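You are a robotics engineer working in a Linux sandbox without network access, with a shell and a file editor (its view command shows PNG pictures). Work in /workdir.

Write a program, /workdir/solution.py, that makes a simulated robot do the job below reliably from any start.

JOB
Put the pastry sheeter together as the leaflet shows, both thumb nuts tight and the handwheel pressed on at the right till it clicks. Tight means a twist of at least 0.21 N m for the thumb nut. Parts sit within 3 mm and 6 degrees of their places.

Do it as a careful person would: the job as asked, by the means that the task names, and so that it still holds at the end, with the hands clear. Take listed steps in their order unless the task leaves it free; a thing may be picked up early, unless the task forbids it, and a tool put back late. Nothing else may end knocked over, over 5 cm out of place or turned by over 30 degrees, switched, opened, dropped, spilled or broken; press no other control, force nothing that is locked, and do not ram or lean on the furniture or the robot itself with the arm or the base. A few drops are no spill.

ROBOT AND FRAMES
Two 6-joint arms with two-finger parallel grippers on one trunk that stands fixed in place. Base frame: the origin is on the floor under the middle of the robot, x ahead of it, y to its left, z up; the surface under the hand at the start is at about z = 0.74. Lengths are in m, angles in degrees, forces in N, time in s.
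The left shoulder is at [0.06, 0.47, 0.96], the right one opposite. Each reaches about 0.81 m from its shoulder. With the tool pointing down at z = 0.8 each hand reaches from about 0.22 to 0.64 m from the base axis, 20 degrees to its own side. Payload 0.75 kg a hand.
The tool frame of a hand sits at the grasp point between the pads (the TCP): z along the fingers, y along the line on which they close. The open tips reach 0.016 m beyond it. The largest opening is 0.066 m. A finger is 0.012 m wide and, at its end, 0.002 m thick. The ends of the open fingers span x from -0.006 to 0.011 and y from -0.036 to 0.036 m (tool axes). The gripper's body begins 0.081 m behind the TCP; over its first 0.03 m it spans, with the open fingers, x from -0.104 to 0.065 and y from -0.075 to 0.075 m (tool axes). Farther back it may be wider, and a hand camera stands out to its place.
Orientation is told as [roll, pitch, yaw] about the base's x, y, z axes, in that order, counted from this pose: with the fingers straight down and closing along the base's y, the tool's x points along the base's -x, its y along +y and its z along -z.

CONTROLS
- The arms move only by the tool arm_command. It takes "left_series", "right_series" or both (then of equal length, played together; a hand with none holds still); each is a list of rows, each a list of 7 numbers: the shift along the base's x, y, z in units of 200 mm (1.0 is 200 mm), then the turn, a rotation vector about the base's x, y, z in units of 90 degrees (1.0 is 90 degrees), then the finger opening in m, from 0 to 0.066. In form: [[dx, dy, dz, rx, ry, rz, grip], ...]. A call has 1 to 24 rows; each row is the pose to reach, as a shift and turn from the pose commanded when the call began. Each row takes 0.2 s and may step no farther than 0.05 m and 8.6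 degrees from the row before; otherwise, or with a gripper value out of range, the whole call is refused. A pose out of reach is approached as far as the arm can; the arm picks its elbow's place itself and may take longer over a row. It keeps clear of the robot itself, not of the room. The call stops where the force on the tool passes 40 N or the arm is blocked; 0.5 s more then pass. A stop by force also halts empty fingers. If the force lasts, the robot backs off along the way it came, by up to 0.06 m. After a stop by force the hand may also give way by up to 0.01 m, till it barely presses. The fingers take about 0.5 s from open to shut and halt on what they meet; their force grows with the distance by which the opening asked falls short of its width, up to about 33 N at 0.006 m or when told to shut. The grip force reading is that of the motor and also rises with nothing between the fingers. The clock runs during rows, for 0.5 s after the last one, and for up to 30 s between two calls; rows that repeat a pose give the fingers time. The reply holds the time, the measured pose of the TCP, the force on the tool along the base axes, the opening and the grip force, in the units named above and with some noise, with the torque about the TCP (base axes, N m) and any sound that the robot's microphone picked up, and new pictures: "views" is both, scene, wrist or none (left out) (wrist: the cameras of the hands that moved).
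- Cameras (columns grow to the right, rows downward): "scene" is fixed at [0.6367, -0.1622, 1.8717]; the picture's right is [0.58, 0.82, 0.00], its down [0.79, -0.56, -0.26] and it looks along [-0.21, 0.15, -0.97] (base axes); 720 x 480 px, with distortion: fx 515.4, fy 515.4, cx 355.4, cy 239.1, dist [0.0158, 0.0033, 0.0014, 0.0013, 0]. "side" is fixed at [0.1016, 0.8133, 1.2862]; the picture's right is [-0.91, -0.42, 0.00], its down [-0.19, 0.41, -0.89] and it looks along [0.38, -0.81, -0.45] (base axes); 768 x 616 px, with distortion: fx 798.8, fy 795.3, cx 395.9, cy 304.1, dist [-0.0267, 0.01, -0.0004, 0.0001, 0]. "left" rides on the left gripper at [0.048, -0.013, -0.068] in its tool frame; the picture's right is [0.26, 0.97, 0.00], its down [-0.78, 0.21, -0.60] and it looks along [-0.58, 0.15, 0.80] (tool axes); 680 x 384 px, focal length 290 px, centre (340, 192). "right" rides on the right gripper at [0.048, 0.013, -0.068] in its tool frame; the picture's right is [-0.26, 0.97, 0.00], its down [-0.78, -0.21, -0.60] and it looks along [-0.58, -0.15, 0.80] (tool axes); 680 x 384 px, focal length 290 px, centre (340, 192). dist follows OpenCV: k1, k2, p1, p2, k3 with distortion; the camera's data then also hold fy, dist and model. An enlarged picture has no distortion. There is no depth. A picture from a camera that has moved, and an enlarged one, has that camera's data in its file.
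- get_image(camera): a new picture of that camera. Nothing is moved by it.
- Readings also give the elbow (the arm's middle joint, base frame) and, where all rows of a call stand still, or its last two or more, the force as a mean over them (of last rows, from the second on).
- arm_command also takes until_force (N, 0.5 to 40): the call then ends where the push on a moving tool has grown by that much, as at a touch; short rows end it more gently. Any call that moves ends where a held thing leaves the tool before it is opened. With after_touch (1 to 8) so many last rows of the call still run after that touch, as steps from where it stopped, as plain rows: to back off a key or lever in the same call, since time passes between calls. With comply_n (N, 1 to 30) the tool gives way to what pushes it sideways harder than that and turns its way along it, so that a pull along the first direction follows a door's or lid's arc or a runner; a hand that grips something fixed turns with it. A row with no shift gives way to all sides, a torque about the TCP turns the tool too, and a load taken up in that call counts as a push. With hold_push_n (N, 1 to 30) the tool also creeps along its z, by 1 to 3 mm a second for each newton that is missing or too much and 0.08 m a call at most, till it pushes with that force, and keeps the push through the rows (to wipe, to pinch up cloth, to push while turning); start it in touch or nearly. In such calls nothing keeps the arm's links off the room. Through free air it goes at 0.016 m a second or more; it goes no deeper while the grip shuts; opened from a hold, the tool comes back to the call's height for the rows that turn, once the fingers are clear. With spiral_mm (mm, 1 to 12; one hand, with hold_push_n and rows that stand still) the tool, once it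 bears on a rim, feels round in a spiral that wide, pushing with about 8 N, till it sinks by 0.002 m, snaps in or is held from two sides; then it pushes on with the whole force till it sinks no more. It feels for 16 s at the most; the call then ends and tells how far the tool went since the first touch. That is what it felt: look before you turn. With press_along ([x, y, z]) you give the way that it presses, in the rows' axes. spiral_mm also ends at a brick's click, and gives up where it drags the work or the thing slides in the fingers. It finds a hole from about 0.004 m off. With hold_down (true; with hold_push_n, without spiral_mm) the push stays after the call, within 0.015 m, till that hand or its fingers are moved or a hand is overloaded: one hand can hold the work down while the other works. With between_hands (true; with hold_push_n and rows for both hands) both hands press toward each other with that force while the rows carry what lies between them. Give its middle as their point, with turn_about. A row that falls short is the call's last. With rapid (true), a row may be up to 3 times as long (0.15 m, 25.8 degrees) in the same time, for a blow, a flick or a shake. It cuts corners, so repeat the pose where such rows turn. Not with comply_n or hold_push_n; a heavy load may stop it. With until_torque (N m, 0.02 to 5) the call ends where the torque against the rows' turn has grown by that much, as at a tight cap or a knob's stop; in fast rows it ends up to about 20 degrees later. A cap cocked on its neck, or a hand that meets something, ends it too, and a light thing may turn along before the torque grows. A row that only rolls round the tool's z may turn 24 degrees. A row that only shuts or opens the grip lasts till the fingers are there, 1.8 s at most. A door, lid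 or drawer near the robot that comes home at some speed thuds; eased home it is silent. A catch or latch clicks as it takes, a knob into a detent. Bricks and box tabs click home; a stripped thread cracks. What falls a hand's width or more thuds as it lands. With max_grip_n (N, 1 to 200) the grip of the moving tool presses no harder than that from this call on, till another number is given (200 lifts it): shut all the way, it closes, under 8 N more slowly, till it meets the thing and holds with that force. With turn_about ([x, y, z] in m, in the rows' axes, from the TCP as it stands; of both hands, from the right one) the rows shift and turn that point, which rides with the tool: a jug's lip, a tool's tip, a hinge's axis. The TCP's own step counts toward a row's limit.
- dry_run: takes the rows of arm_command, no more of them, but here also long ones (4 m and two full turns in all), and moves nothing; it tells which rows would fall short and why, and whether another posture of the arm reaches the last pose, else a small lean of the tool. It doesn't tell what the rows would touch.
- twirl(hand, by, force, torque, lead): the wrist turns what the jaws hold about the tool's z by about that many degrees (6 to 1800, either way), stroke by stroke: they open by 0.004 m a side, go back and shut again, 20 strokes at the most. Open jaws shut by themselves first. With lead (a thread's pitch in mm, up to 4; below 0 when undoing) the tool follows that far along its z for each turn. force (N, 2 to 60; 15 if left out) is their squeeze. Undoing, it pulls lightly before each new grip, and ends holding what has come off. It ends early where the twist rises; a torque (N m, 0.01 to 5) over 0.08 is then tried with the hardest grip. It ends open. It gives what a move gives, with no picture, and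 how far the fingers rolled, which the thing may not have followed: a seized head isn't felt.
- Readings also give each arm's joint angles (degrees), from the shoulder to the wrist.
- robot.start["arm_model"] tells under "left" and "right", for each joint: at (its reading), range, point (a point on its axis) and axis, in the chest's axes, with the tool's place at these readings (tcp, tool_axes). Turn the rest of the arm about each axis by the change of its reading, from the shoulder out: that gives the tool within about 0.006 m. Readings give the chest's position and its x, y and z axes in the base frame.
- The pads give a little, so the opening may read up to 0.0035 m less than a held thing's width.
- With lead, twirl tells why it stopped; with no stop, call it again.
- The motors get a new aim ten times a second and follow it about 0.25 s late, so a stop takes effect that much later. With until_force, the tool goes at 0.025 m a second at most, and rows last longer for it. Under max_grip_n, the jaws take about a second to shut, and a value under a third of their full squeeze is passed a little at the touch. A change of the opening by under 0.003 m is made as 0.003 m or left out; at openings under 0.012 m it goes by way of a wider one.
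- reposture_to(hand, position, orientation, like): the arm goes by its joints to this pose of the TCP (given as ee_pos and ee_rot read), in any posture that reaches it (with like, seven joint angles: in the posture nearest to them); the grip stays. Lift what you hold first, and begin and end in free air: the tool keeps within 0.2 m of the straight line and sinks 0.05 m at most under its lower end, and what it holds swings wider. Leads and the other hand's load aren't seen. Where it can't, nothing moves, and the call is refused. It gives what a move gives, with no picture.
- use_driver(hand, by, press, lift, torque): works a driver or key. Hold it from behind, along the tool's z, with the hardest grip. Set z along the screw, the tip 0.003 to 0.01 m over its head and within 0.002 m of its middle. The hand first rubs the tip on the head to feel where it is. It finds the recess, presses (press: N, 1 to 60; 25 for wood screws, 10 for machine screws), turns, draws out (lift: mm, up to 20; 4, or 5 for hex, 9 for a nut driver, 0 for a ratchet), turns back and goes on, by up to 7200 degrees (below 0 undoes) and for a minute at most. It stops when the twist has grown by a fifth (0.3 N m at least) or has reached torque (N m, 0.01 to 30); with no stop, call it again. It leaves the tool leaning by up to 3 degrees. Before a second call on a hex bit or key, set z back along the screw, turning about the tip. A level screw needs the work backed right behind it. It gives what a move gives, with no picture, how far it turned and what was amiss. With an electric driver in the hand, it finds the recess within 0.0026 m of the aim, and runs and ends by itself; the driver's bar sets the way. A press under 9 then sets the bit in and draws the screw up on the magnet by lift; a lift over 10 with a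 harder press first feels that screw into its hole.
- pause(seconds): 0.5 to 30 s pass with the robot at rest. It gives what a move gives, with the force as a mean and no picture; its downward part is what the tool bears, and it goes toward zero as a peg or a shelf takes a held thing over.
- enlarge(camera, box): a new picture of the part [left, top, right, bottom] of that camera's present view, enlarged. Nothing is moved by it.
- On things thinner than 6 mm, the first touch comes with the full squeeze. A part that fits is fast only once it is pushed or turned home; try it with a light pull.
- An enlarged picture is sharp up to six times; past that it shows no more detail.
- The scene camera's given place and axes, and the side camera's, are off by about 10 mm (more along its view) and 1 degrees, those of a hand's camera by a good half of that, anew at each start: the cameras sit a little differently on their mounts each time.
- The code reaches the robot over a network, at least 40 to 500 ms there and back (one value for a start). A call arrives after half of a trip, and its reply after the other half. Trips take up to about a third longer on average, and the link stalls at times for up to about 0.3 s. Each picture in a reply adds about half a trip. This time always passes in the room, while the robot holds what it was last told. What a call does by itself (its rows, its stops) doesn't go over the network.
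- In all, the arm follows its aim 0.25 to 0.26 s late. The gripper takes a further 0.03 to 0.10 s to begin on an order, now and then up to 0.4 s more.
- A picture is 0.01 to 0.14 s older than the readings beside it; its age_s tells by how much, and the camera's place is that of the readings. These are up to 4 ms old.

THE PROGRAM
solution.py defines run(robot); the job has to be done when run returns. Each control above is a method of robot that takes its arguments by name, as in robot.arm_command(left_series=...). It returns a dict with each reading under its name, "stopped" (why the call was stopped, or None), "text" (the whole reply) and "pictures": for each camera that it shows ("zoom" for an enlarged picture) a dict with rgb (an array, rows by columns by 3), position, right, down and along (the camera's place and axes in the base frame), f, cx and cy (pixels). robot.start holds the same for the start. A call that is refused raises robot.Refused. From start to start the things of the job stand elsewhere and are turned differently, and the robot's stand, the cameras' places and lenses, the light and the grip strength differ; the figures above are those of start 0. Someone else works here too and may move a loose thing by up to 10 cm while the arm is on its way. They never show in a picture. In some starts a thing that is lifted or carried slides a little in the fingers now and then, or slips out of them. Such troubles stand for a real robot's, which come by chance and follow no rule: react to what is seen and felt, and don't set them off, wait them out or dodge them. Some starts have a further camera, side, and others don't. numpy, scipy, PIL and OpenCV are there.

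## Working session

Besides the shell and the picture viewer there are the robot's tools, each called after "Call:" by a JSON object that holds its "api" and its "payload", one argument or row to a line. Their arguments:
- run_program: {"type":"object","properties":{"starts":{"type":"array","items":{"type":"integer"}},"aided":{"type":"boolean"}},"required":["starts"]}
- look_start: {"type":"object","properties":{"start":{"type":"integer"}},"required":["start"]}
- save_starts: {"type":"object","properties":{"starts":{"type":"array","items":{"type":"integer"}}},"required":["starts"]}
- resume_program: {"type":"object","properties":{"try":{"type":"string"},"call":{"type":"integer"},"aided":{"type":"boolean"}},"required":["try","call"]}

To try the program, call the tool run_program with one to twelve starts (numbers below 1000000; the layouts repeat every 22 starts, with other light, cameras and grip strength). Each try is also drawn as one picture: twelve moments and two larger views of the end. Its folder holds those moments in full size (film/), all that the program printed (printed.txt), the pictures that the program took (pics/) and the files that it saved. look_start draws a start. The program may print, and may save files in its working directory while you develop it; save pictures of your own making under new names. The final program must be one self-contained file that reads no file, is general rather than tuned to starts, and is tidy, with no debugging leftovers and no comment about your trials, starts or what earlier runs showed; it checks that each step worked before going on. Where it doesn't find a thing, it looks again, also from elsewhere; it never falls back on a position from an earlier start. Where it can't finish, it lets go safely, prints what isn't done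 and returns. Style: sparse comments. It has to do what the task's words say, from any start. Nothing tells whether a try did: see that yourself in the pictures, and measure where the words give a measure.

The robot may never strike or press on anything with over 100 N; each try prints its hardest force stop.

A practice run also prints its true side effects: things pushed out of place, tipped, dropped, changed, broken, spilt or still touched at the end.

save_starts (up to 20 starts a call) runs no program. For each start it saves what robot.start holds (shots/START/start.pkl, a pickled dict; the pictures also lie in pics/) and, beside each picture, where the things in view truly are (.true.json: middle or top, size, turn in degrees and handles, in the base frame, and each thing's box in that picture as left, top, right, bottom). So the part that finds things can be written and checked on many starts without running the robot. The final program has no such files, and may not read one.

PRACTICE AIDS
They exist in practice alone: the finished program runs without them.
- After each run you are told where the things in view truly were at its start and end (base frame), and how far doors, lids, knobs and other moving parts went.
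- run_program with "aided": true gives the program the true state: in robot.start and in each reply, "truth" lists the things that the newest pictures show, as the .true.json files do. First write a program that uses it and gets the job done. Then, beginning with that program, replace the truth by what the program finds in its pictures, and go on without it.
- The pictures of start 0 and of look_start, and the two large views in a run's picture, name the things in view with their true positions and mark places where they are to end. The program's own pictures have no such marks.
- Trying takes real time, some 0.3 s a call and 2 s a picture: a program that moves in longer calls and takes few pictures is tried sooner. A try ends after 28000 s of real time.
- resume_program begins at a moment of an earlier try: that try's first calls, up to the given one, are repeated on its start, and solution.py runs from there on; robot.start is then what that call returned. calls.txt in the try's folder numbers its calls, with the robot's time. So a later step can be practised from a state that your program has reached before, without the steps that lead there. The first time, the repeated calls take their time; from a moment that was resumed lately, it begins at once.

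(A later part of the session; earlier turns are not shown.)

```bash
cd /workdir && cat src/70_find*
```

```text
# ---------------------------------------------------------------- finding things

MAT_TOP = 0.755
HALF_TURN = spins(Z, 2)[1]


def plan_view(shot, view, xs, ys, z):
    """The picture as a map of the level z, with rows along xs, and which of its cells are in view."""
    grid = np.stack(np.broadcast_arrays(xs[:, None], ys[None], z), -1)
    C = apply(inv(shot.T), grid)
    uv = view.project(C).astype(np.float32)
    return cv2.remap(view.rgb, uv, None, cv2.INTER_LINEAR).astype(np.float32), view.contains(uv) & (C[..., 2] > 0)


def find_mat(shot):
    """The world's pose in the frame of shot, whose z is the base's, from the blue of the mat."""
    cell = 5 * MM
    xs, ys = np.arange(-0.1, 1.1, cell), np.arange(-0.9, 0.9, cell)
    image, seen = plan_view(shot, shot.views[0], xs, ys, MAT_TOP)
    bright = image.min(2)
    white = np.median(image[seen & (bright >= np.percentile(bright[seen], 80))], axis=0)
    r, g, b = ((image + 8) / white).transpose(2, 0, 1)
    blue = (b > 1.3 * r) & (b > 1.08 * g) & (b > 0.25)
    votes = (seen * (blue - 0.6 * (~blue & (b > 0.55)) - 0.1 * ~blue)).astype(np.float32)
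    size = tuple(round((high - low) * MM / cell) | 1 for low, high in (MAT_Y, MAT_X))
    best = 0, None
    for angle in np.arange(-60, 61):
        M = cv2.getRotationMatrix2D((len(ys) / 2, len(xs) / 2), angle, 1)
        level = cv2.warpAffine(votes, M, votes.shape[::-1], flags=cv2.WARP_INVERSE_MAP | cv2.INTER_LINEAR)
        _, share, _, (j, i) = cv2.minMaxLoc(cv2.blur(level, size, borderType=cv2.BORDER_CONSTANT))
        if share > best[0]:
            y, x = M @ [j, i, 1] * cell + [ys[0], xs[0]]
            best = share, pose([x, y, MAT_TOP], turn(Z * angle * DEG)) @ at(-np.mean(MAT_X), 0, 0)
    return best[1] if best[0] > 0.1 else None


def locate_scene(shot, others=()):
    """Settles a fixed camera whose pose is off by a little, mostly by a turn about itself."""
    prior = hinged(shot.T, np.zeros(3), stiffness([6 * MM, 6 * MM, 12 * MM], 1.0 * DEG, shot.T[:3, :3]))
    return search(shot, [shot], [FRAME, MAT], others, prior, 5 * MM, 1500)


def beyond_mat(point):
    """How far a point lies outside the mat, and the way out over that edge."""
    gaps = np.r_[MAT_X[0] * MM - point[0], point[0] - MAT_X[1] * MM, MAT_Y[0] * MM - point[1], point[1] - MAT_Y[1] * MM]
    return gaps.max(), (-X, X, -Y, Y)[gaps.argmax()]


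def settle(kind, T):
    """How a part that is level with the mat at T may come to lie: on it, off it or over its edge."""
    centre, corners = apply(T, kind.shape.centre), apply(T, kind.shape.vertices)
    gap, out = beyond_mat(centre)
    feet = (corners[corners[:, 2] < 1.5 * MM] - centre) @ out + gap
    poses = [T] if gap < 7 * MM else []
    if feet.min() < 0 and feet.max() > (0 if kind.long else 17 * MM):
        tipped = moved(GROUND.topple(kind, moved(T, 6 * MM * out)), -6 * MM * out)
        poses += [tipped] * (norm(offset(tipped, T)[3:]) > 4 * DEG).item()
    if gap > -3 * MM and feet.min() > -14 * MM or not poses:
        poses.append(moved(T, BENCH * Z))
    return poses


def resting(part, shift, angle, rise=1.0 * MM):
    """What is known of the pose of a part that lies somewhere about here."""
    rise, lean = (rise, (0.5 if part.kind.long else 1) * DEG) if part.level else (4 * MM, 8 * DEG)
    return stiffness([shift, shift, rise], [lean, lean, angle])


def gripped(T, tool, slip, settled=False):
    """What is known of the pose T of a part between the fingers; slip widens the ways it can slide."""
    play = np.array([0.6, 0.4, 0.6, 0.6, 0.6, 0.6]) * (0.33 if settled else 1) * (1 + slip) ** 0.5
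    spread = np.hypot(play, [2.5 * min(slip, 4), 0, 2.5 * min(slip, 4), 0, 5 * slip, 0])
    return hinged(T, apply(tool, 0.01 * Z), stiffness(spread[:3] * MM, spread[3:] * DEG, tool[:3, :3]))


def search_held(part, tool, shots, others, prior, grain, count):
    """Fits a held part in the hand's shot and then in a fixed camera's, if there is one.

    What the second adds is shared between the part's pose in the hand and the hand's own.
    Returns the fit, and the correction that is due to the hand."""
    near = search(part, shots[:1], [part], others, prior, grain, count, 2, 4)
    if len(shots) == 1:
        return near, pose()
    lengthwise = np.r_[near.T[:3, 1], 0, 0, 0] * 1.8 * MM
    play = np.linalg.inv(np.linalg.inv(prior) + np.outer(lengthwise, lengthwise))
    play = np.linalg.inv(play + (near.information - prior) / 4)
    doubt = play + np.linalg.inv(hinged(near.T, tool[:3, 3], stiffness(0.8 * MM, 0.25 * DEG)))
    far = search(part, shots[1:], [part], others, np.linalg.inv(doubt), max(grain, 0.8 * MM), count, 2, 4)
    part.T = moved(near.T, play @ np.linalg.solve(doubt, offset(far.T, near.T)))
    matches = match(shots[:1], [part], others, 0.6 * MM, 4) + match(shots[1:], [Body(part.shape, far.T)], others, 0.6 * MM, 8)
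    return Fit(part.T, matches, far.information), far.T @ inv(part.T)


def colours(rgb, white):
    """Which pixels could belong to the mat, and which to parts of each colour."""
    r, g, b = np.moveaxis((rgb.astype(np.float32) + 6) / (white + 6), -1, 0)
    warmth, value = np.log(r / b), np.maximum(np.maximum(r, g), b)
    green = g > 1.12 * np.maximum(r, b)
    mat = (warmth < -0.24) & ~green
    grey = ~mat & ~green & (warmth < 0.25)
    return {'mat': mat, 'green': green, 'warm': ~mat & ~green & ~grey, 'steel': grey,
            'black': grey & (value < 0.6), 'glare': grey & (value > 0.7)}


def whiteness(shot):
    """The colour of the bench and the sheeter's pale frame in this shot."""
    image, seen = plan_view(shot, shot.views[0], np.arange(-0.22, 0.3, 0.005), np.arange(-0.6, 0.6, 0.005), BENCH)
    pixels = image[seen]
    if len(pixels) < 50:
        return np.full(3, 200.0)
    grey = pixels[np.ptp(pixels, axis=1) < 0.22 * pixels.max(1) + 1]
    if len(grey) < 50:
        return np.full(3, 200.0)
    return np.maximum(np.median(grey[grey.min(1) >= np.percentile(grey.min(1), 70)], axis=0), 110)


def silhouette(size, project, bodies):
    mask = np.zeros(size, np.uint8)
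    for body in bodies:
        for corners in body.shape.corners:
            uv = np.clip(project(apply(body.T, corners)), -3000, 3000)
            cv2.fillConvexPoly(mask, cv2.convexHull(np.round(uv).astype(np.int32)), 1)
    return mask


def tint(shot, part, others):
    """The share of the part's outline in the shot that has its colour, less that of a rim around it."""
    back = inv(shot.T)
    centre = apply(back, part.centre)
    view = max(shot.views, key=lambda v: v.f * v.contains(v.project(centre)))
    step = max(int(0.5 * MM * view.f / max(centre[2], 0.02)), 1)
    rgb = cv2.blur(view.rgb, (3, 3))[::step, ::step]

    def mask(bodies):
        return silhouette(rgb.shape[:2], lambda P: view.project(apply(back, P)) / step, bodies)

    front = [b for b in list(others) + shot.covers() if b is not part and norm(b.centre - part.centre) < 0.3
             and apply(back, apply(b.T, b.shape.vertices))[:, 2].min() > 0]
    own, free = mask([part]), mask(front) == 0
    width = 2 * max(int(3 * MM * view.f / max(centre[2], 0.02) / step), 2) + 1
    rim = cv2.dilate(own, np.ones((width, width), np.uint8)) > cv2.dilate(own, np.ones((3, 3), np.uint8))
    inside, around = rgb[(own > 0) & free], rgb[rim & free]
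    if min(len(inside), len(around)) < 10:
        return 0.7
    classes = colours(inside, whiteness(shot))
    like = classes[part.kind.colour]
    if part.kind.colour == 'warm' and part.kind.small and beyond_mat(part.centre)[0] < 0:
        like = like | classes['glare']
    if part.kind.colour == 'black':
        like = classes['steel'] & ~classes['glare']
    shaded = inside.max(1) < 0.6 * np.percentile(around.max(1), 75)
    share = min((like | shaded).mean(), 3 * like.mean() + (part.kind.colour in ('black', 'steel')))
    if part.kind.colour != 'steel' and like.any():
        usual = np.median(inside[like], axis=0) + 8
        ratio = np.log((around + 8.0) / usual)
        share -= ((np.abs(ratio.mean(1)) < 0.3) & (np.ptp(ratio, axis=1) < 0.14)).mean()
    return np.clip(1.2 * share, 0, 1)


def guesses(shot, kind, rests, place, radius, count):
    """The count turns of these rests that best match the edges around a place on the ground.

    Each comes with its rating and the line of sight to its middle, scaled to a rise of one."""
    back = inv(shot.T)
    centre = apply(back, place)
    view = max(shot.views, key=lambda v: v.f * v.contains(v.project(centre)))
    one = Shot(shot.T, [view], shot.riders)
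    grain = max(1.0 * MM if kind.small else 1.8 * MM, radius / 50)
    k = int(np.clip(np.round(np.log2(grain * view.f / max(centre[2], 0.02))), 0, 4))
    span = int(np.clip(radius * view.f / max(centre[2], 0.02) / 2 ** k, 2, 70))
    maps = np.pad(view.closeness(k), ((0, 0), (span, span), (span, span)), constant_values=0.15)
    windows = np.lib.stride_tricks.sliding_window_view(maps, (2 * span + 1,) * 2, (1, 2))
    found, chosen = [], []
    for heading in [h for rest in rests for h in kind.headings(rest, 24 if kind.small else 72)]:
        T = moved(heading, place)
        P, t = one.visible(view, Body(kind.shape, T), (), 2 ** k * (2.5 if kind.small else 4))
        if len(P) < 12:
            continue
        uv = view.project(apply(back, P))
        tangent = view.project(apply(back, P + 1e-4 * t)) - uv
        b = np.round(np.arctan2(-tangent[:, 0], tangent[:, 1]) * 8 / np.pi).astype(int) % 8
        u, v = (uv / 2 ** k + 1.5).astype(int).T
        _, top, _, peak = cv2.minMaxLoc(windows[b, v, u].mean(0))
        middle = view.project(apply(back @ T, kind.shape.centre))
        ray = shot.T[:3, :3] @ view.rays(middle + (np.array(peak) - span) * 2 ** k)
        found.append(((top - 0.2) * len(P) ** 0.3, heading, ray / min(ray[2], -0.05)))
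    for guess in sorted(found, key=lambda f: -f[0]):
        if len(chosen) < count and all(kind.likeness(guess[1], other[1])[1] > 17 * DEG for other in chosen):
            chosen.append(guess)
    return chosen


def lying(shot, kind, place, radius, others):
    """Fits of a part that lies on the mat or the bench near place."""
    eye, ground = shot.T[:3, 3], np.r_[place[:2], BENCH * (beyond_mat(place)[0] > 7 * MM)]
    found = [g for rest in kind.rests for g in guesses(shot, kind, [rest], ground, radius, 3 if kind.small else 2)]
    for rate, heading, ray in found:
        height = apply(heading, kind.shape.centre)[2] - eye[2]
        if rate > 0.55 * max(f[0] for f in found):
            for T in settle(kind, moved(heading, (eye + ray * height) * [1, 1, 0])):
                part = Part(kind, moved(T, ray * [1, 1, 0] * (apply(T, kind.shape.centre)[2] - eye[2] - height)))
                prior = resting(part, 2 * MM, (6 if kind.small else 2.5) * DEG)
                yield part, search(part, [shot], [part], others, prior, 0.8 * MM, 600, 1, 4)


def tumbled(shot, kind, place, radius, others):
    """Fits of a part that has landed near place in any attitude, on anything."""
    eye = shot.T[:3, 3]
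    depth = 0.03 * norm(place - eye) + 0.008
    rises = np.arange(-1.5 * depth, 1.5 * depth, 2.5 * MM)
    for _, heading, ray in guesses(shot, kind, kind.attitudes(), place - 0.012 * Z, radius, 10):
        centre, axes = apply(heading, kind.shape.centre), swing(Z, ray)
        part = Part(kind, moved(heading, eye + ray * (place + centre - eye - 0.012)[2] - centre))
        search(part, [shot], [part], (), hinged(part.T, part.centre, stiffness([2 * MM, 2 * MM, depth], 7 * DEG, axes)),
               1.2 * MM, 1200, 2, 4)
        free = np.array([not clashes(Part(kind, moved(part.T, ray * rise)), others, 0) for rise in rises])
        landings = rises[1:][free[1:] & ~free[:-1]]
        if len(landings):
            part.T = moved(part.T, ray * min(landings, key=abs))
            prior = hinged(part.T, part.centre, stiffness(np.array([1.5, 1.5, 3]) * MM, 3 * DEG, axes))
            yield part, search(part, [shot], [part], others, prior, 0.8 * MM, 600, 1, 4)


def tell_ends(shots, part, others):
    """Turns a fitted part end for end if the shots clearly agree better with that."""
    if part.kind.long and part.kind.likeness(part.T @ HALF_TURN, part.T)[1] > 1:
        both = [Fit(T, match(shots, [Body(part.shape, T)], others, 0.8 * MM, 2), None) for T in (part.T, part.T @ HALF_TURN)]
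        part.T = both[int(both[1].evidence > both[0].evidence + 3)].T


def appraise(shot, part, located, others, trust=0.0):
    """The merit of a fitted part, from 0 to 1, and its rank among rival explanations.

    The colour of a part that is expected there counts at least trust."""
    tell_ends([shot], part, others)
    merit = 0 if clashes(part, others) else located.score * max(tint(shot, part, others), trust)
    usual = 1 if part.T[2, 2] > 0.8 or part.kind.holder is not None else 0.95 if part.kind.small else 0.75
    floating = beyond_mat(part.centre)[0] > 2.5 * MM and apply(part.T, part.shape.vertices)[:, 2].min() > -6 * MM
    return merit, merit * located.count ** 0.15 * usual * (0.88 if floating else 1)


def identify(shot, kind, place, radius, others, trust=0.0, fits=lying):
    """The best explanation of the shot by a part of this kind near place: rank, merit and part."""
    near, best = [b for b in others if norm(b.centre - place) < b.shape.radius + 0.2], (0, 0, None)
    for part, located in fits(shot, kind, place, radius, near):
        merit, rank = appraise(shot, part, located, near, trust)
        if rank > best[0]:
            best = rank, merit, part
    return best


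def reluctance(shot, part, T):
    """By what factor the pose T has to outrank the part's known one. Turned over, a part may look much the same."""
    turned = T[:3, 2] @ part.T[:3, 2] < -0.5
    if part.missed:
        return 1.03
    if not part.kind.small:
        return 1.35 if turned else 1.15
    return 1.25 if turned and abs(unit(part.centre - shot.T[:3, 3]) @ part.T[:3, 0]) > 0.85 else 1.03


def clashes(part, others, leeway=4 * MM):
    """Whether the part reaches into other things, or into the ground by more than leeway."""
    points = apply(part.T, part.kind.skin[::3])
    gaps = [MAT.distance(points + leeway * Z) + leeway / 2, points[:, 2] - BENCH + 2 * leeway]
    gaps += [other.distance(points) for other in others if other is not part and not (leeway and other is HOLDERS)
             and norm(other.centre - part.centre) < other.shape.radius + part.shape.radius]
    return any((gap < -1 * MM).mean() > 0.04 for gap in gaps)


def patches(shot, kind, known):
    """Places where the shot shows the kind's colour and nothing known, the likeliest first."""
    cell, level = 2 * MM, 8 * MM
    xs, ys = np.arange(-0.24, 0.28, cell), np.arange(-0.68, 0.68, cell)
    image, seen = plan_view(shot, shot.views[0], xs, ys, level)
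    eye = shot.T[:3, 3]

    def project(P):
        P = eye + (P - eye) * (level - eye[2]) / np.minimum(P[:, 2:] - eye[2], -0.01)
        return (P[:, 1::-1] - [ys[0], xs[0]]) / cell

    hidden = cv2.dilate(silhouette(seen.shape, project, known + shot.covers()), np.ones((3, 3), np.uint8))
    hidden[np.ix_(xs > 0.19, (ys > -0.3) & (ys < 0.22))] = 1
    on_mat = cv2.erode(silhouette(seen.shape, project, [MAT]), np.ones((7, 7), np.uint8)) > 0
    classes = colours(image, whiteness(shot))
    strayed = classes['black'] & (xs[:, None] > -0.2) & (kind.fall is not None)
    like = {'steel': classes['steel'] & on_mat | strayed, 'warm': classes['warm'] | classes['glare'] & on_mat & kind.small}
    like = (like.get(kind.colour, classes[kind.colour]) & seen & (hidden == 0)).astype(np.float32)
    if kind.small:
        response = cv2.blur(like, (11, 11)) - 1.3 * cv2.blur(like, (35, 35))
    else:
        response = cv2.GaussianBlur(like, (0, 0), 11) - 0.3 * cv2.blur(like, (101, 101))
    response[xs < -0.228] = 0
    while True:
        _, top, _, (j, i) = cv2.minMaxLoc(response)
        if top < 0.15:
            return
        yield np.array([xs[i], ys[j], level]), top
        cv2.circle(response, (j, i), 12 if kind.small else 28, 0, -1)
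```

```bash
cd /workdir && cat src/80_cell*
```

```text
# ---------------------------------------------------------------- the workplace

def around(place, extent):
    return place + np.array(list(itertools.product((-extent, extent), (-extent, extent), (-0.015, 0.02))))


class Workplace:
    """The two arms and what is known of the things on the bench."""

    def __init__(self, robot):
        self.robot, self.kinds, self.parts = robot, make_kinds(), []
        self.seats = make_seats(self.kinds)
        self.scene, self.trunk, self.arms, self.reserved = None, None, [], []
        self.wide, FRAME.T, LEAFLET.T = View(robot.start['pictures']['scene']), pose(), pose()

    def set_up(self):
        for name in ('scene', 'side', 'left', 'right'):
            picture = self.robot.start['pictures'].get(name)
            world = picture and find_mat(Shot(camera_pose(picture), [View(picture)]))
            if world is not None:
                break
        else:
            raise Trouble('the mat is not in sight')
        self.scene = inv(world) @ camera_pose(self.robot.start['pictures']['scene'])
        self.trunk = Body(TRUNK, inv(world), 'trunk')
        self.arms = [Arm(self.robot, side, inv(world)) for side in ('left', 'right')]
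        for arm in self.arms:
            arm.synchronise()
        for arm in self.arms:
            self.calibrate(arm)
            self.trunk.T = arm.model.base
            self.park(arm)

    def bodies(self, *without):
        return [b for b in [FRAME, HOLDERS] + self.parts if b not in without]

    def terrain(self, *without):
        return Terrain(self.bodies(*without) + [MAT, LEAFLET, self.trunk])

    def park(self, arm):
        if not arm.parked:
            arm.travel(arm.PARKED, self.terrain())

    def take_turn(self, arm):
        for other in self.arms:
            if other is not arm:
                self.park(other)

    def viewpoints(self, arm, target, distances, floor, count=1500):
        """Readings at which the hand's camera looks at target past the fingers, well above the level floor."""
        rng = np.random.default_rng(len(arm.model.sightings))
        sight = Rotation.from_euler('zyz', rng.uniform([-180, 0, -180], [180, 58, 180], (count, 3)), True).as_matrix()
        seen_at = np.column_stack([rng.uniform(-0.35, 0.35, count), rng.uniform(-0.38, -0.22, count), np.ones(count)])
        cameras = np.tile(np.eye(4), (count, 1, 1))
        cameras[:, :3, :3] = sight @ DOWN @ Rotation.from_rotvec(np.cross(unit(seen_at), Z)).as_matrix()
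        cameras[:, :3, 3] = target + sight[:, :, 2] * rng.uniform(*distances, (count, 1))
        tools = cameras @ inv(arm.model.mount)
        arm.fix = np.eye(4)
        q, cost = arm.postures(tools)
        terrain, found = self.terrain(), []
        for i in np.argsort(cost)[:min(np.isfinite(cost).sum(), 120)]:
            points = arm.outline(tools[i], WIDE)[::4]
            if points[:, 2].min() > floor and terrain.headroom(points)[-1] > 0.025:
                found.append((q[i], cost[i], cameras[i]))
        return found

    def calibrate(self, arm):
        """Looks at the sheeter's frame from many postures, each time from the least known."""
        landmarks, middle, blind = [FRAME, MAT], 0.07 * Z, []
        corners = np.array(list(itertools.product((-0.1, 0.1), (-0.11, 0.11), (0, 0.15))))
        for _ in range(14):
            known = len(arm.model.sightings)
            if known >= 7:
                return
            views = [v for v in self.viewpoints(arm, middle, (0.24, 0.42), 0.24 if known < 2 else 0.19)
                     if all(norm(v[0] - q) > 0.3 for q in blind + [arm.q])]
            if not views:
                break
            if known < 2:
                q = min(views, key=lambda v: v[1] + norm(v[0] - arm.q))[0]
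            else:
                q = max(views, key=lambda v: np.linalg.slogdet(arm.model.doubt(v[0]))[1] - 0.3 * v[1])[0]
            self.take_turn(arm)
            arm.travel(q, self.terrain())
            if not arm.sight(arm.shoot(*[corners] * (known > 1)), landmarks, [FRAME], fresh=True):
                blind.append(q)
        if len(arm.model.sightings) < 4:
            raise Trouble(f'the {arm.side} hand does not see the sheeter')

    def missing(self, kind):
        return sum(s.kind is kind for s in self.seats) - sum(p.kind is kind for p in self.parts)

    def overview(self):
        """A shot of the whole bench from the fixed camera, with the arms out of the way."""
        self.take_turn(None)
        shot = Shot(self.scene, [View(self.robot.get_image(camera='scene')['pictures']['scene'])])
        locate_scene(shot, self.bodies())
        shot.views += close_up(self.robot, 'scene', shot, apply(FRAME.T, FRAME.shape.vertices))
        located = fit(shot, [shot], [FRAME, MAT], self.bodies(), 3 * MM, stiffness(0.02, 1 * DEG))
        log(f'overview {located.score:.2f}') #DBG
        keep('overview', shot, [FRAME, MAT], self.bodies()) #DBG
        self.scene = shot.T
        return shot

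    def witness(self, body):
        """The fixed camera's close view of a body, past the arms."""
        links = [Body(b.shape, inv(self.scene) @ b.T, b.name, b.margin) for arm in self.arms for b in arm.links()]
        shot = Shot(self.scene, [self.wide], links)
        shot.views = close_up(self.robot, 'scene', shot, apply(body.T, body.shape.vertices))
        return shot

    def follow_sheeter(self):
        """Notes where the sheeter has slid to, if the fixed camera sees that it has."""
        shot, others = self.witness(FRAME), self.bodies()
        still = Fit(shot.T, match([shot], [FRAME], others, 0.6 * MM, 4), None)
        for spread, grain in ((2, 1.2), (30, 4)):
            shot.T = self.scene
            prior = hinged(shot.T, FRAME.T[:3, 3], stiffness(np.r_[spread, spread, 0.1] * MM, np.r_[0.03, 0.03, spread ** 0.6] * DEG))
            located = search(shot, [shot], [FRAME], others, prior, grain * MM, int(500 * grain), 2, 4)
            if located.score > 0.5 or still.count < 300:
                break
        step = offset(self.scene @ inv(shot.T) @ FRAME.T, FRAME.T) * [1, 1, 0, 0, 0, 1]
        slide = moved(FRAME.T, step) @ inv(FRAME.T)
        log(f' sheeter {still.score:.2f} -> {located.score:.2f} n {located.count}', step / UNITS) #DBG
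        keep('sheeter', shot, [FRAME], others) #DBG
        if located.count > 200 and located.score > max(0.5, still.score + 0.06) and norm(step[:2]) + 0.1 * abs(step[5]) > 0.8 * MM:
            for thing in [FRAME, *self.seats, *(p for p in self.parts if p.seat)]:
                thing.T = slide @ thing.T
            for seat in self.seats:
                seat.way, seat.lean = slide[:3, :3] @ seat.way, slide[:3, :3] @ seat.lean

    def closer(self, shot, camera, points):
        return Shot(shot.T, shot.views[:1] + close_up(self.robot, camera, shot, points), shot.riders)

    def examine(self, shot, camera, kinds, place, radius, fits=lying):
        """Takes a closer picture of a place and adds the part there, if there is one."""
        closer = self.closer(shot, camera, around(place, max(kind.shape.radius for kind in kinds) + radius))
        found = [identify(closer, kind, place, radius, self.bodies(), fits=fits) for kind in kinds]
        _, merit, part = max(found, key=lambda f: f[0])
        keep('examine', closer, [part] if part else [], self.bodies()) #DBG
        log(f' examine {camera} {fits.__name__}', (place / MM).round(), [(k.name, round(float(f[1]), 2)) for k, f in zip(kinds, found)], part and tell(part.T)) #DBG
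        if merit > 0.5:
            self.parts.append(part)
            if part.kind.fall is not None:
                # The leaflet's place is known only roughly, but it stands behind what has rolled against it.
                overlap = 3 * MM - LEAFLET.distance(apply(part.T, part.kind.skin)).min()
                LEAFLET.T = pose(min(LEAFLET.T[0, 3] + max(overlap, 0), 0.03) * X)

    def hunt(self, shot, camera, kinds):
        """Adds the missing parts of these kinds that the shot shows."""
        for kind in sorted(kinds, key=lambda k: (k.holder is None, -k.shape.radius)):
            if self.missing(kind) and kind.holder is not None:
                part = Part(kind, kind.holder.copy())
                if self.confirm(self.closer(shot, camera, apply(part.T, part.shape.vertices)), part, 3 * MM) > 0.4:
                    self.parts.append(part)
            tried = []
            while self.missing(kind) and len(tried) < 5:
                places = (p for p, _ in patches(shot, kind, self.bodies())
                          if all(norm(p - t) > kind.shape.radius * 0.6 for t in tried))
                place = next(places, None)
                if place is None:
                    break
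                tried.append(place)
                alike = [k for k in self.kinds.values() if self.missing(k) and k.small and k.colour == kind.colour]
                self.examine(shot, camera, alike if kind.small else [kind], place, 0.016 if kind.small else 0.05)

    def rummage(self, shot, camera, kind, count):
        """Looks for a part that has landed on other things: where it fell, and where its colour shows."""
        terrain = Terrain(self.bodies() + [MAT])
        known = self.bodies() if kind.colour == 'steel' else [p for p in self.parts if p.kind.colour == kind.colour]
        places = [(terrain.first_hit(shot.T[:3, 3], place), 0.016 if kind.small else 0.05)
                  for place, _ in itertools.islice(patches(shot, kind, known), 3 * count)]
        if kind.fall is not None:
            places.sort(key=lambda p: norm(p[0][:2] - kind.fall[:2]) > 0.12)
            places.insert(count - 1, (terrain.first_hit(kind.fall, kind.fall * [1, 1, 0]), 0.035 if kind.small else 0.08))
        for place, radius in places[:count]:
            if self.missing(kind):
                self.examine(shot, camera, [kind], place, radius, tumbled)

    def confirm(self, shot, part, reach):
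        """Fits a part that should be about where it was, and returns the merit of that."""
        others = self.bodies(part)
        located = fit(part, [shot], [part], others, reach, resting(part, reach, 4 * DEG), gap=4)
        merit = located.score * tint(shot, part, others)
        log(f' confirm {part.name} {located.score:.2f} {merit:.2f} n {located.count}', tell(part.T)) #DBG
        keep('confirm', shot, [part], others) #DBG
        return merit
```

```bash
cd /workdir && cat src/88_handling*
```

```text
# ---------------------------------------------------------------- taking and leaving parts

class Handling(Workplace):

    def loose(self, kind):
        return [p for p in self.parts if p.kind is kind and not p.seat]

    def find(self, *kinds):
        """Looks for the missing parts of these kinds, first from the fixed camera and then from the hands."""
        def scan(shot, camera, count):
            self.hunt(shot, camera, self.kinds.values())
            for kind in filter(self.missing, kinds):
                self.rummage(shot, camera, kind, count)

        scan(self.overview(), 'scene', 4)
        falls = [kind.fall[:2] for kind in kinds if kind.fall is not None]
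        for x, y in falls + list(itertools.product((-0.14, 0.07), (0.36, 0.12, -0.12, -0.36))):
            if any(map(self.missing, kinds)) and (arm := self.look_at(np.array([x, y, 0]), (0.28, 0.4))):
                scan(arm.shoot(), arm.side, 2)

    def look_at(self, place, distances=(0.17, 0.26), rating=lambda camera: -2 * camera[2, 2]):
        """Brings a free hand's camera to bear on a place from the pose that rates best. Returns that arm."""
        views = [(rating(camera) - 0.3 * cost - 0.3 * arm.parked, arm, q) for arm in self.arms if not arm.load
                 for q, cost, camera in self.viewpoints(arm, place, distances, 0.05)]
        if not views:
            return None
        _, arm, q = max(views, key=lambda v: v[0])
        self.take_turn(arm)
        arm.travel(q, self.terrain(), WIDE)
        return arm

    def recheck(self, arm, part):
        """Looks at a loose part from close by, and finds it again if it has moved a little."""
        kind, place, level = part.kind, part.centre, part.level
        shot = arm.shoot(around(place, min(kind.shape.radius, 0.06) + 0.006))
        others = self.bodies(part)
        located = search(part, [shot], [part], others, resting(part, 3 * MM, 3 * DEG, 2 * MM), 0.8 * MM, 800, 2, 4)
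        if located.score < 0.65 and kind.long:
            located = search(part, [shot], [part], others, resting(part, 10 * MM, 6 * DEG, 2 * MM), 1.2 * MM, 3000, 4, 4)
        merit, rank = appraise(shot, part, located, others, 0.75)
        log(f' recheck {part.name} {located.score:.2f} {merit:.2f} n {located.count}', tell(part.T), 'by', (part.centre - place) / MM) #DBG
        for fits, enough in ((lying, 1 if kind.small and place[2] < 0.03 else 0.6), (tumbled, 0.52 if kind.fall is None else 0.68)):
            if merit < enough or part.missed and kind.fall is not None:
                other = identify(shot, kind, place, 0.016 if kind.small else 0.04, others, 0.7, fits)
                log(f'   {fits.__name__} {other[1]:.2f} rank {other[0]:.2f} vs {rank:.2f}', other[2] and tell(other[2].T)) #DBG
                if other[0] > rank and other[0] > rank * reluctance(shot, part, other[2].T):
                    rank, merit, part.T = other[0], other[1], other[2].T
        keep('recheck', shot, [part], others) #DBG
        if merit < 0.42:
            self.forget(part)
            raise Trouble(f'the {kind.name} is no longer where it was')
        # The height of a part that lies level is better known than the hand's, or than one picture tells.
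        sunk = (place - part.centre) * Z
        if level and part.level and norm(sunk) < 10 * MM:
            lift = np.clip(sunk, -3.5 * MM, 3.5 * MM)
            if norm(sunk - lift):
                part.T = moved(part.T, sunk - lift)
                search(part, [shot], [part], others, resting(part, 3 * MM, 1 * DEG, 0.02 * MM), 0.8 * MM, 800, 2, 4)
                log('   raised', tell(part.T)) #DBG
            part.T, arm.fix = moved(part.T, lift), moved(arm.fix, lift)

    def forget(self, part):
        self.parts.remove(part)
        part.kind.fall = part.centre

    def study(self, part):
        """Looks at a part from a side that shows which way up it is."""
        arm = self.look_at(part.centre, rating=lambda T: -4 * abs(unit(part.centre - T[:3, 3]) @ part.T[:3, 0]) - T[2, 2])
        if arm:
            self.recheck(arm, part)

    def approach(self, part, seat, move):
        """Brings a hand near the part. Returns the move, or another that suits the part's true pose."""
        for attempt in range(4):
            if not move:
                break
            self.take_turn(move.arm)
            near, terrain = backed_off(move.start.tool), self.terrain()
            part.failures.append((move.arm, move.start.tool))
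            move.arm.go(near, terrain, WIDE if terrain.clearance(apply(near, hand_points(WIDE))) == 4 else move.start.opening)
            part.failures.pop()
            self.recheck(move.arm, part)
            T, angle = part.kind.likeness(part.T, move.start.T)
            shift = norm(offset(T @ move.grasp.T, move.start.tool)[:3])
            if angle < 12 * DEG and shift < (8 + 3 * attempt) * MM:
                cramped, move.start.opening = room(self.terrain(part), T @ move.grasp.T, move.grasp.width)
                if cramped < 3 or (shift < 2 * MM or attempt > 1) and np.isfinite(cramped):
                    move.start.T = T
                    return move
            move = plan(self, part, seat)
        raise Trouble(f'the {part.name} keeps eluding the hand')

    def pick(self, part, move):
        arm, T = move.arm, move.start.T @ move.grasp.T
        part.failures.append((arm, T))
        arm.set_grip(move.start.opening)
        arm.line(moved(T, 0.7 * offset(backed_off(T), T)), moved(T, 1.0 * MM * Z))
        miss = arm.reach(T, 2.2 * MM, 4)
        log(f' at grasp', offset(arm.tool, T) / UNITS) #DBG
        if miss < 3.5 * MM:
            if move.grasp.groping:
                arm.line(moved(T, -0.013 * Z), pace=0.004, free=False)
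            arm.set_grip(0)
        log(f' shut {arm.opening/MM:.1f} of {move.grasp.width/MM:.1f} force', arm.reply[arm.side + '_gripper_force'], offset(arm.tool, T) / UNITS) #DBG
        if miss >= 3.5 * MM or not arm.spans(move.grasp.width):
            arm.set_grip(max(move.start.opening, min(arm.opening + 6 * MM, WIDE)))
            arm.line(backed_off(T))
            part.missed = miss < 3.5 * MM
            raise Trouble(f'the fingers missed the {part.name}')
        self.parts.remove(part)
        load = inv(arm.tool) @ move.start.T
        load[1, 3] -= (inv(arm.tool) @ T)[1, 3]
        arm.take(Part(part.kind, load), move.grasp.width)
        self.lift(arm, 0.04, 1)
        self.feel(arm, arm.shoot(arm.load_box()))

    def lift(self, arm, rise, margin):
        """Raises the hand until it is clear by that margin, after drawing a wheel off the shaft."""
        stops, shaft = [arm.tool], self.seats[-1]
        if arm.load and norm(offset(arm.tool @ arm.load.T, shaft.T)[:3]) < 0.025 and arm.load.kind is shaft.kind:
            stops.append(moved(arm.tool, -0.025 * shaft.way))
        stops.append(arm.above(moved(stops[-1], rise * Z), self.terrain(), margin))
        if norm(offset(stops[-1], arm.tool)) > 0.5 * MM:
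            arm.line(*stops[1:], free=False)

    def fetch(self, seat):
        """Picks up a part for the seat, first one that lies askew in it."""
        self.reserved = []
        if self.missing(seat.kind):
            self.find(seat.kind)
        if not self.loose(seat.kind):
            raise Trouble(f'no {seat.kind.name} is in sight')
        part = min(self.loose(seat.kind), key=lambda p: (norm(p.centre[:2] - seat.T[:2, 3]) > 0.04, p.tries // 2, -p.centre[1]))
        part.tries += 1
        doubtful = part.tries == 1 and not part.parting and (abs(part.T[2, 0]) > 0.5 or part.centre[2] > 0.045)
        move = not doubtful and plan(self, part, seat)
        if not move:
            self.study(part)
            move = plan(self, part, seat)
        if not move or move.cost > 3 * REGRASP:
            other, aside = make_room(self, part, seat, move.cost if move else np.inf)
            if other:
                return self.pick(other, self.approach(other, None, aside))
        return self.pick(part, self.approach(part, seat, move) if move else self.go_back(part))

    def go_back(self, part):
        """Brings the hand back to where it let the part go. Returns the move that grips it there."""
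        move, part.parting = part.parting, None
        shift = move and apply(part.T @ move.grasp.T, TIP) - apply(move.start.tool, TIP)
        if not move or norm(shift) > 8 * MM:
            raise Trouble(f'no grasp takes the {part.name} to its place')
        T = moved(move.start.tool, np.r_[shift[:2], max(shift[2], 0)])
        move.start.T, move.grasp.T = part.T, inv(part.T) @ T
        self.take_turn(move.arm)
        move.arm.go(backed_off(T), self.terrain(), move.start.opening)
        move.arm.sight(move.arm.shoot(), [FRAME], self.bodies())
        return move

    def feel(self, arm, shot, settled=False):
        """Finds how the part sits between the fingers. Returns how far it has shifted."""
        if arm.opening < 0.8 * MM:
            raise Trouble(f'the {arm.load.name} has slipped out')
        tool = shot.T @ inv(arm.model.mount)
        part, shots = Part(arm.load.kind, tool @ arm.load.T), [Shot(shot.T, shot.views, shot.riders[:1])]
        if part.kind.long and norm((part.centre - FRAME.centre)[:2]) < 0.12:
            shots.append(self.witness(part))
        start, best = part.T, None
        for slip, grain, count in ((0, 0.55, 300), (1, 0.7, 600), (4, 1.4, 1800), (8, 2, 3000)):
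            part.T = start
            located, sway = search_held(part, tool, shots, self.bodies(), gripped(start, tool, slip, settled), grain * MM, count)
            if best is None or located.evidence > best.evidence + 7 * slip ** 0.5 + 0.015 * best.count:
                best, correction = located, sway
            if slip and best.score > max(0.65, arm.load.score - 0.1):
                break
        part.T = correction @ best.T #DBG
        log(f' feel {best.score:.2f} n {best.count} slip {slip}', offset(inv(tool) @ best.T, arm.load.T) / UNITS, 'sway', offset(correction @ tool, tool) / UNITS, 'sd', np.sqrt(np.diag(np.linalg.inv(best.information))) / UNITS) #DBG
        for s, tag in zip(shots, ('feel', 'witness')): keep(tag, s, [part], self.bodies()) #DBG
        if best.score < 0.3 and (best.count > 100 or not part.kind.long):
            raise Trouble(f'the {part.name} cannot be made out in the hand')
        arm.load.T, arm.load.score, arm.fix = inv(tool) @ best.T, best.score, correction @ arm.fix
        return norm(apply(best.T @ inv(start) @ tool, -0.07 * Z) - apply(tool, -0.07 * Z))

    def feel_steady(self, arm, shot):
        if self.feel(arm, shot, True) > 7 * MM:
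            raise Trouble(f'the {arm.load.name} has shifted in the fingers')

    def let_go(self, arm, opening):
        """Opens the fingers and draws the hand back. Returns the part."""
        part = Part(arm.load.kind, arm.tool @ arm.load.T)
        here = arm.tool
        part.parting = Move(arm, Grasp(inv(arm.load.T), arm.width, 0), [Hold(part.T, here, opening, 0, None)] * 2, 0)
        arm.line(here, free=False)
        arm.set_grip(opening)
        arm.take(None, 0)
        self.parts.append(part)
        arm.line(backed_off(here), free=False)
        return part

    def set_down(self, arm, move=None, blind=False):
        """Leaves the load on the mat, where the move ends or else where that is easiest."""
        for drop in (0, 2, 8, 20):
            move = move or plan(self, arm.load, None, arm, drop=drop * MM)
        if not move:
            raise Trouble(f'there is no room to leave the {arm.load.name}')
        hold = move.end
        arm.hover(moved(hold.T @ inv(arm.load.T), 0.025 * Z), self.terrain())
        if not blind:
            self.feel_steady(arm, arm.shoot(arm.load_box()))
            arm.reach(moved(hold.T @ inv(arm.load.T), 6 * MM * Z), 1.5 * MM, 2)
        arm.line(moved(hold.T @ inv(arm.load.T), -4 * MM * Z), pace=0.004, free=False)
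        log(' set down', offset(arm.tool @ arm.load.T, hold.T) / UNITS) #DBG
        part = self.let_go(arm, hold.opening)
        part.T = pose(part.T[:3, 3] * [1, 1, 0] + hold.T[2, 3] * Z, hold.T[:3, :3])
        if blind or move.drop or part.kind.leans and not part.level:
            self.forget(part)

    def recover(self):
        """Draws the hands up into free air after trouble, and sees what they still hold."""
        for arm in self.arms:
            arm.adrift = True
            if arm.load:
                arm.set_grip(0)
                if arm.opening < 0.8 * MM:
                    arm.load.kind.fall = apply(arm.tool, arm.load.centre)
                    arm.take(None, 0)
                elif not arm.spans(arm.width):
                    arm.width = arm.opening + 0.8 * MM
            if not arm.load and arm.opening > arm.grip + 4 * MM:
                arm.set_grip(arm.opening + 8 * MM)
            if not arm.parked:
                self.lift(arm, 0, 2)
            try:
                if arm.load:
                    self.feel(arm, arm.shoot(arm.load_box()), True)
            except Trouble:
                self.set_down(arm, blind=True)

    def stand_back(self):
        """Sets down whatever is still held and parks both arms."""
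        for attempt in range(4):
            try:
                if attempt:
                    self.recover()
                for arm in self.arms:
                    if arm.load:
                        self.set_down(arm)
                return self.take_turn(None)
            except (Trouble, self.robot.Refused) as trouble:
                print(f'While standing back: {trouble}.')
```

```bash
cd /workdir && cat src/90_job*
```

```text
# ---------------------------------------------------------------- the job

PITCH = 1.25 * MM
TIGHT = 0.24
PATIENCE = 8


class Fitting:
    """A held part on its way into its seat; heights are distances still to go."""

    def __init__(self, arm, hold):
        self.arm, self.hold, self.seat, self.bias = arm, hold, hold.seat, np.zeros(3)

    def tool(self, height, lean=0.0):
        return pose(self.bias + self.seat.lean * lean - self.seat.way * height) @ self.hold.T @ inv(self.arm.load.T)

    def height(self):
        ends = self.seat.kind.ends
        return ((apply(self.hold.T, ends) - apply(self.arm.tool @ self.arm.load.T, ends)) @ self.seat.way).max()

    def aim_off(self):
        """Shifts the aim against the way that the part has strayed from the seat's axis."""
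        stray = offset(self.arm.tool @ self.arm.load.T, self.hold.T)[:3]
        self.bias = np.clip(-0.5 * stray, -1.2 * MM, 1.2 * MM) * (np.abs(self.seat.way + self.seat.lean / MM) < 0.5)

    def error(self): #DBG
        return offset(self.arm.tool @ self.arm.load.T, self.hold.T) / UNITS #DBG

    def poise(self, height, lean):
        """Stops short of a gate, with the arm's heading right; the other joints move on the way in."""
        for _ in range(3):
            path = self.arm.trace([self.tool(height, lean)])
            self.arm.follow(path, 0.011)
            log('  above', self.error()) #DBG
            if abs(self.arm.q[0] - path[-1][0]) < 0.07 * DEG:
                break

    def centre(self):
        """Slides the part to the middle of a seat that leaves it free one way."""
        for _ in range(5):
            stray = offset(self.arm.tool @ self.arm.load.T, self.hold.T)[:3] * self.seat.free
            if norm(stray) > 0.5 * MM:
                self.arm.line(moved(self.arm.tool, -stray), free=False)
                log('  centre', self.error()) #DBG


class Job(Handling):

    def align(self, arm, seat, thorough=False):
        """Measures the sheeter and the held part in one shot, or the sheeter from aside if it is hidden."""
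        shot = arm.shoot(np.vstack([arm.load_box(), arm.load_box() + seat.way * 0.03]))
        if arm.sight(shot, [FRAME], self.bodies()) < 150 and thorough and self.peek(arm, shot):
            shot = arm.shoot(arm.load_box())
        self.feel_steady(arm, shot)

    def peek(self, arm, shot):
        """Steps aside to where the load hides least of the sheeter, sights that and comes back."""
        here, terrain, vantages = arm.tool, self.terrain(), []
        for step in itertools.product((-0.06, 0, 0.06), (-0.08, 0, 0.08), [0.025]):
            T = moved(here, np.array(step))
            if arm.postures(T[None])[1][0] < 4 and terrain.clearance(arm.outline(moved(T, -0.02 * Z), arm.opening)) == 4:
                aside = Shot(T @ arm.model.mount, shot.views[:1], shot.riders)
                vantages.append((len(aside.visible(shot.views[0], FRAME, self.bodies())[0]), T))
        if vantages:
            arm.line(moved(here, 0.012 * Z), max(vantages, key=lambda v: v[0])[1], pace=0.02)
            arm.sight(arm.shoot(FRAME.shape.vertices), [FRAME], self.bodies())
            arm.line(moved(here, 0.012 * Z), pace=0.02)
        return bool(vantages)

    def enter(self, fitting, gate):
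        """Tries the part against the guides, lightly, until it slips in between them."""
        arm, seat = fitting.arm, fitting.seat
        inside = max(gate - 7 * MM, fitting.hold.release - 3 * MM)
        fresh = fitting.height() < gate + 0.05
        for attempt in range(6):
            fitting.poise(gate + 6 * MM + 5 * norm(seat.lean), -2)
            if not fresh:
                self.align(arm, seat)
                if norm(np.cross(offset(fitting.tool(0, -2), arm.tool)[:3], seat.way)) > 1.2 * MM:
                    fitting.poise(gate + 6 * MM + 5 * norm(seat.lean), -2)
            ramp = []
            if seat.lean.any():
                arm.line(fitting.tool(gate + 3.5 * MM, -2), pace=0.004, free=False)
                ramp = [fitting.tool(gate + 1.5 * MM, 1.2)]
            arm.line(*ramp, fitting.tool(inside, 0.8), pace=0.004, free=False)
            log('  peck ', fitting.error()) #DBG
            if seat.kind.long:
                self.feel(arm, arm.shoot(arm.load_box()), True)
            if fitting.height() < gate - 2.5 * MM:
                fitting.bias = np.zeros(3)
                return
            fitting.aim_off()
            if norm(offset(fitting.tool(0), fitting.hold.tool)[3:]) > 8 * DEG:
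                raise Trouble(f'the {seat.label} has turned in the fingers')
            arm.line(moved(arm.tool, -0.008 * seat.way), fitting.tool(gate + 0.012 + 5 * norm(seat.lean), -2))
            fresh = attempt % 3 != 1
        raise Trouble(f'the {seat.label} does not enter')

    def slide_in(self, fitting):
        arm, seat = fitting.arm, fitting.seat
        for gate in seat.gates:
            self.enter(fitting, gate)
        if seat.label in STOP_AT: raise Halt() #DBG
        depth, aim = max(fitting.hold.release, seat.short), min(fitting.hold.release, fitting.height())
        fitting.bias = seat.snug * np.sign((fitting.hold.T[:3, 2] * X).round(2))
        for push in (0, 5, 12, 20):
            arm.line(fitting.tool(aim - push * MM), pace=0.004 if seat.short else 0.008, free=False)
            log('  down ', push, fitting.error()) #DBG
            if fitting.height() < depth + 2 * MM:
                return
        if fitting.height() > min(depth + 6 * MM, seat.gates[-1] - 3 * MM):
            raise Trouble(f'the {seat.label} sticks on the way in')

    def insert(self, arm, hold):
        seat, fitting = hold.seat, Fitting(arm, hold)
        clear = seat.gates[0] + 0.014
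        arm.hover(fitting.tool(clear), self.terrain())
        self.align(arm, seat, True)
        arm.heard.clear()
        seat.failures.append((arm, hold.tool))
        try:
            self.slide_in(fitting)
            fitting.centre()
        except Trouble:
            arm.line(moved(arm.tool, -seat.way * max(clear - fitting.height(), 0.005)), free=False)
            raise
        part = self.let_go(arm, hold.opening)
        part.seat = seat
        self.inspect(arm, part, not seat.short or arm.clicked and not seat.screwed)

    def measure(self, shots, part, home):
        """Fits a part that was left at its seat. Returns the score, whether it sits right, and whether that is sure."""
        seat, others, best = part.seat, self.bodies(part), None
        gap = np.clip(seat.distance(part.T), 0, 0 if home else seat.gates[-1])
        expected = moved(seat.nearest(part.T), -seat.way * gap)
        for scale in (1, 3):
            part.T = expected
            prior = stiffness((1 + 2 * np.abs(seat.way + seat.free)) * MM * scale, (2 + 10 * seat.axle) * DEG * scale)
            located = search(part, shots, [part], others, prior, 0.7 * MM * scale ** 0.5, 600 * scale, 2, 4)
            if best is None or located.score > best.score + 0.05:
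                best = located
            if best.score > 0.65:
                break
        part.T = best.T
        tell_ends(shots, part, others)
        seated = seat.nearest(part.T)
        gap = np.clip(seat.distance(part.T), 0, 0 if home else seat.gates[-1] - 5.5 * MM)
        middle = part.shape.centre * (not seat.short)
        shift = norm(apply(part.T, middle) - apply(seated, middle) + seat.way * gap)
        slant, spread = norm(offset(part.T, seated)[3:]), np.sqrt(np.trace(np.linalg.inv(best.information)[:3, :3]))
        log(f' inspect {seat.label} {best.score:.2f} n {best.count}', offset(part.T, seated) / UNITS, 'sd', np.sqrt(np.diag(np.linalg.inv(best.information))) / UNITS) #DBG
        keep('inspect', shots[-1], [part], others) #DBG
        shifted = shift > (2.1 if seat.free.any() else 2.4 if home or seat.screwed else 4) * MM
        tilted = slant > (3.5 if not seat.short else 5.5 if home else 10 if seat.screwed else 15) * DEG
        sure = shift + 2 * spread < 3 * MM and not seat.free.any()
        return best.score, best.score > 0.45 and not shifted and not tilted, sure

    def inspect(self, arm, part, home):
        """Makes sure that a part is at home in its seat, or else that it is well on its way."""
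        seat, shots = part.seat, []

        def rating(camera):
            sights = [unit(part.centre - T[:3, 3]) for T in [camera] + [s.T for s in shots]]
            aside = Shot(camera, shots[0].views[:1], shots[0].riders)
            seen = len(aside.visible(aside.views[0], part, self.bodies(), 2)[0])
            return np.log(seen + 1) + 2 * norm(np.cross(sights[0], seat.way)) + norm(np.cross(sights[0], sights[1:]), axis=1).min()

        while arm:
            shots.append(arm.shoot(apply(seat.nearest(part.T), part.shape.vertices)))
            arm.sight(shots[-1], [FRAME], self.bodies())
            score, right, sure = self.measure(shots, part, home)
            if right and (sure or len(shots) > 1) or len(shots) > 2:
                break
            arm = self.look_at(part.centre, rating=rating)
        if not right:
            part.seat = None
            if score < 0.45:
                self.forget(part)
            raise Trouble(f'the {seat.label} does not sit right')
        seat.done = home

    def twist(self, arm, tools, axis):
        """The twist that a nut holds out in a slow stroke, less the friction of the arm's joints."""
        arm.set_grip(0.04)
        arm.line(*tools[::-1], pace=0.02)
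        readings = []
        for k in range(1, 13):
            arm.line(moved(tools[0], np.r_[0, 0, 0, -4 * k * DEG * Z], axis), free=False)
            readings.append(arm.wrench(axis)[1][2])
            if k == 3:
                arm.set_grip(0)
        arm.set_grip(0.04)
        log('  twists', np.array(readings)) #DBG
        return np.mean(sorted(readings)[-2:]) - np.mean(readings[:3])

    def screw(self, nut):
        """Turns a nut down its stud until the pads slip on it."""
        seat = nut.seat
        arm, tools = widest_stroke(self, nut, seat)
        axis, height = seat.T[:3, 3], np.clip(seat.distance(nut.T), 0, seat.short + 1 * MM)
        gain, twists = PITCH * (len(tools) - 1) / 48, []
        self.take_turn(arm)
        arm.go(backed_off(moved(tools[-1], height * Z)), self.terrain(), 0.04)
        arm.sight(arm.shoot(), [FRAME], self.bodies())
        arm.reach(moved(tools[-1], height * Z), 2 * MM)
        while height > -1.5 * MM and not (len(twists) > 5 and min(twists[-2:]) > np.median(twists) + 0.1):
            height -= gain
            poses, path = pose(max(height, 0) * Z) @ tools, [arm.q]
            for T in poses[::-1]:
                path.insert(0, arm.readings(T, path[0]))
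            if not arm.stroke(path[:-1], 0.04) or not arm.spans(28.5 * MM):
                break
            nut.T = moved(seat.T, max(height, 0) * Z)
            twists.append(arm.wrench(axis)[1][2])
        log(f'  strokes {len(twists)} h {height/MM:.1f} op {arm.opening/MM:.1f}', np.array(twists)) #DBG
        twist = self.twist(arm, poses, axis)
        arm.line(backed_off(arm.tool))
        self.follow_sheeter()
        self.inspect(arm, nut, twist > TIGHT)
        if not seat.done:
            raise Trouble(f'the {seat.label} holds only {twist:.2f} N m')
        print(f'The {seat.label} holds {twist:.2f} N m.')

    def press_home(self, wheel):
        """Presses on the middle of the wheel, harder step by step, until it clicks."""
        (arm, T), way = pressing_pose(self, wheel), wheel.seat.way
        self.take_turn(arm)
        arm.go(moved(T, -0.045 * way), self.terrain(), 0)
        arm.sight(arm.shoot(), [FRAME], self.bodies())
        arm.reach(moved(T, -6 * MM * way), 2 * MM)
        arm.heard.clear()
        try:
            arm.line(moved(T, (wheel.seat.distance(wheel.T) - wheel.seat.short) * way), pace=0.004, free=False)
            for force in range(3, 37, 3):
                arm.press(moved(T, way * max(offset(arm.tool, T)[:3] @ way, 0)), force * way)
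                if arm.clicked or norm(np.cross(offset(arm.tool, T)[:3], way)) > 7 * MM:
                    break
        finally:
            arm.line(arm.tool, moved(T, -0.045 * way), free=False, grip=0)
        self.follow_sheeter()
        self.inspect(arm, wheel, arm.clicked)
        if not wheel.seat.done:
            raise Trouble('the handwheel has not clicked')
        print('The handwheel has clicked.')

    def advance(self, seat):
        """Takes the next step towards filling a seat."""
        self.follow_sheeter()
        for part in self.parts:
            if part.seat is seat and seat.short:
                return self.screw(part) if seat.screwed else self.press_home(part)
            if part.seat is seat:
                return self.inspect(self.look_at(part.centre), part, True)
        arm = next((a for a in self.arms if a.load), None)
        if not arm:
            return self.fetch(seat)
        move = plan(self, arm.load, seat, arm) if arm.load.kind is seat.kind else None
        return self.insert(arm, move.end) if move and move.end.seat else self.set_down(arm, move)

    def fill(self, seat):
        troubles, upset = [], False
        for _ in range(40):
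            log('==', seat.label) #DBG
            try:
                if upset:
                    upset = False
                    self.recover()
                upset = True
                self.advance(seat)
                upset = False
            except Trouble as trouble:
                log('TROUBLE', trouble) #DBG
                troubles.append(trouble)
            checkpoint(self) #DBG
            if seat.done:
                return
            if len(troubles) > PATIENCE:
                raise troubles[-1]
        raise Trouble(f'the {seat.label} gets no nearer to its place')


def run(robot):
    job = Job(robot)
    try:
        job.set_up()
        job.find(*job.kinds.values())
        checkpoint(job) #DBG
        for seat in job.seats:
            job.fill(seat)
    except (Trouble, robot.Refused) as trouble:
        print(f'Giving up: {trouble}.')
    job.stand_back()
    undone = [seat.label for seat in job.seats if not seat.done]
    print(f'Not done: {", ".join(undone)}.' if undone else 'The sheeter is put together.')
```

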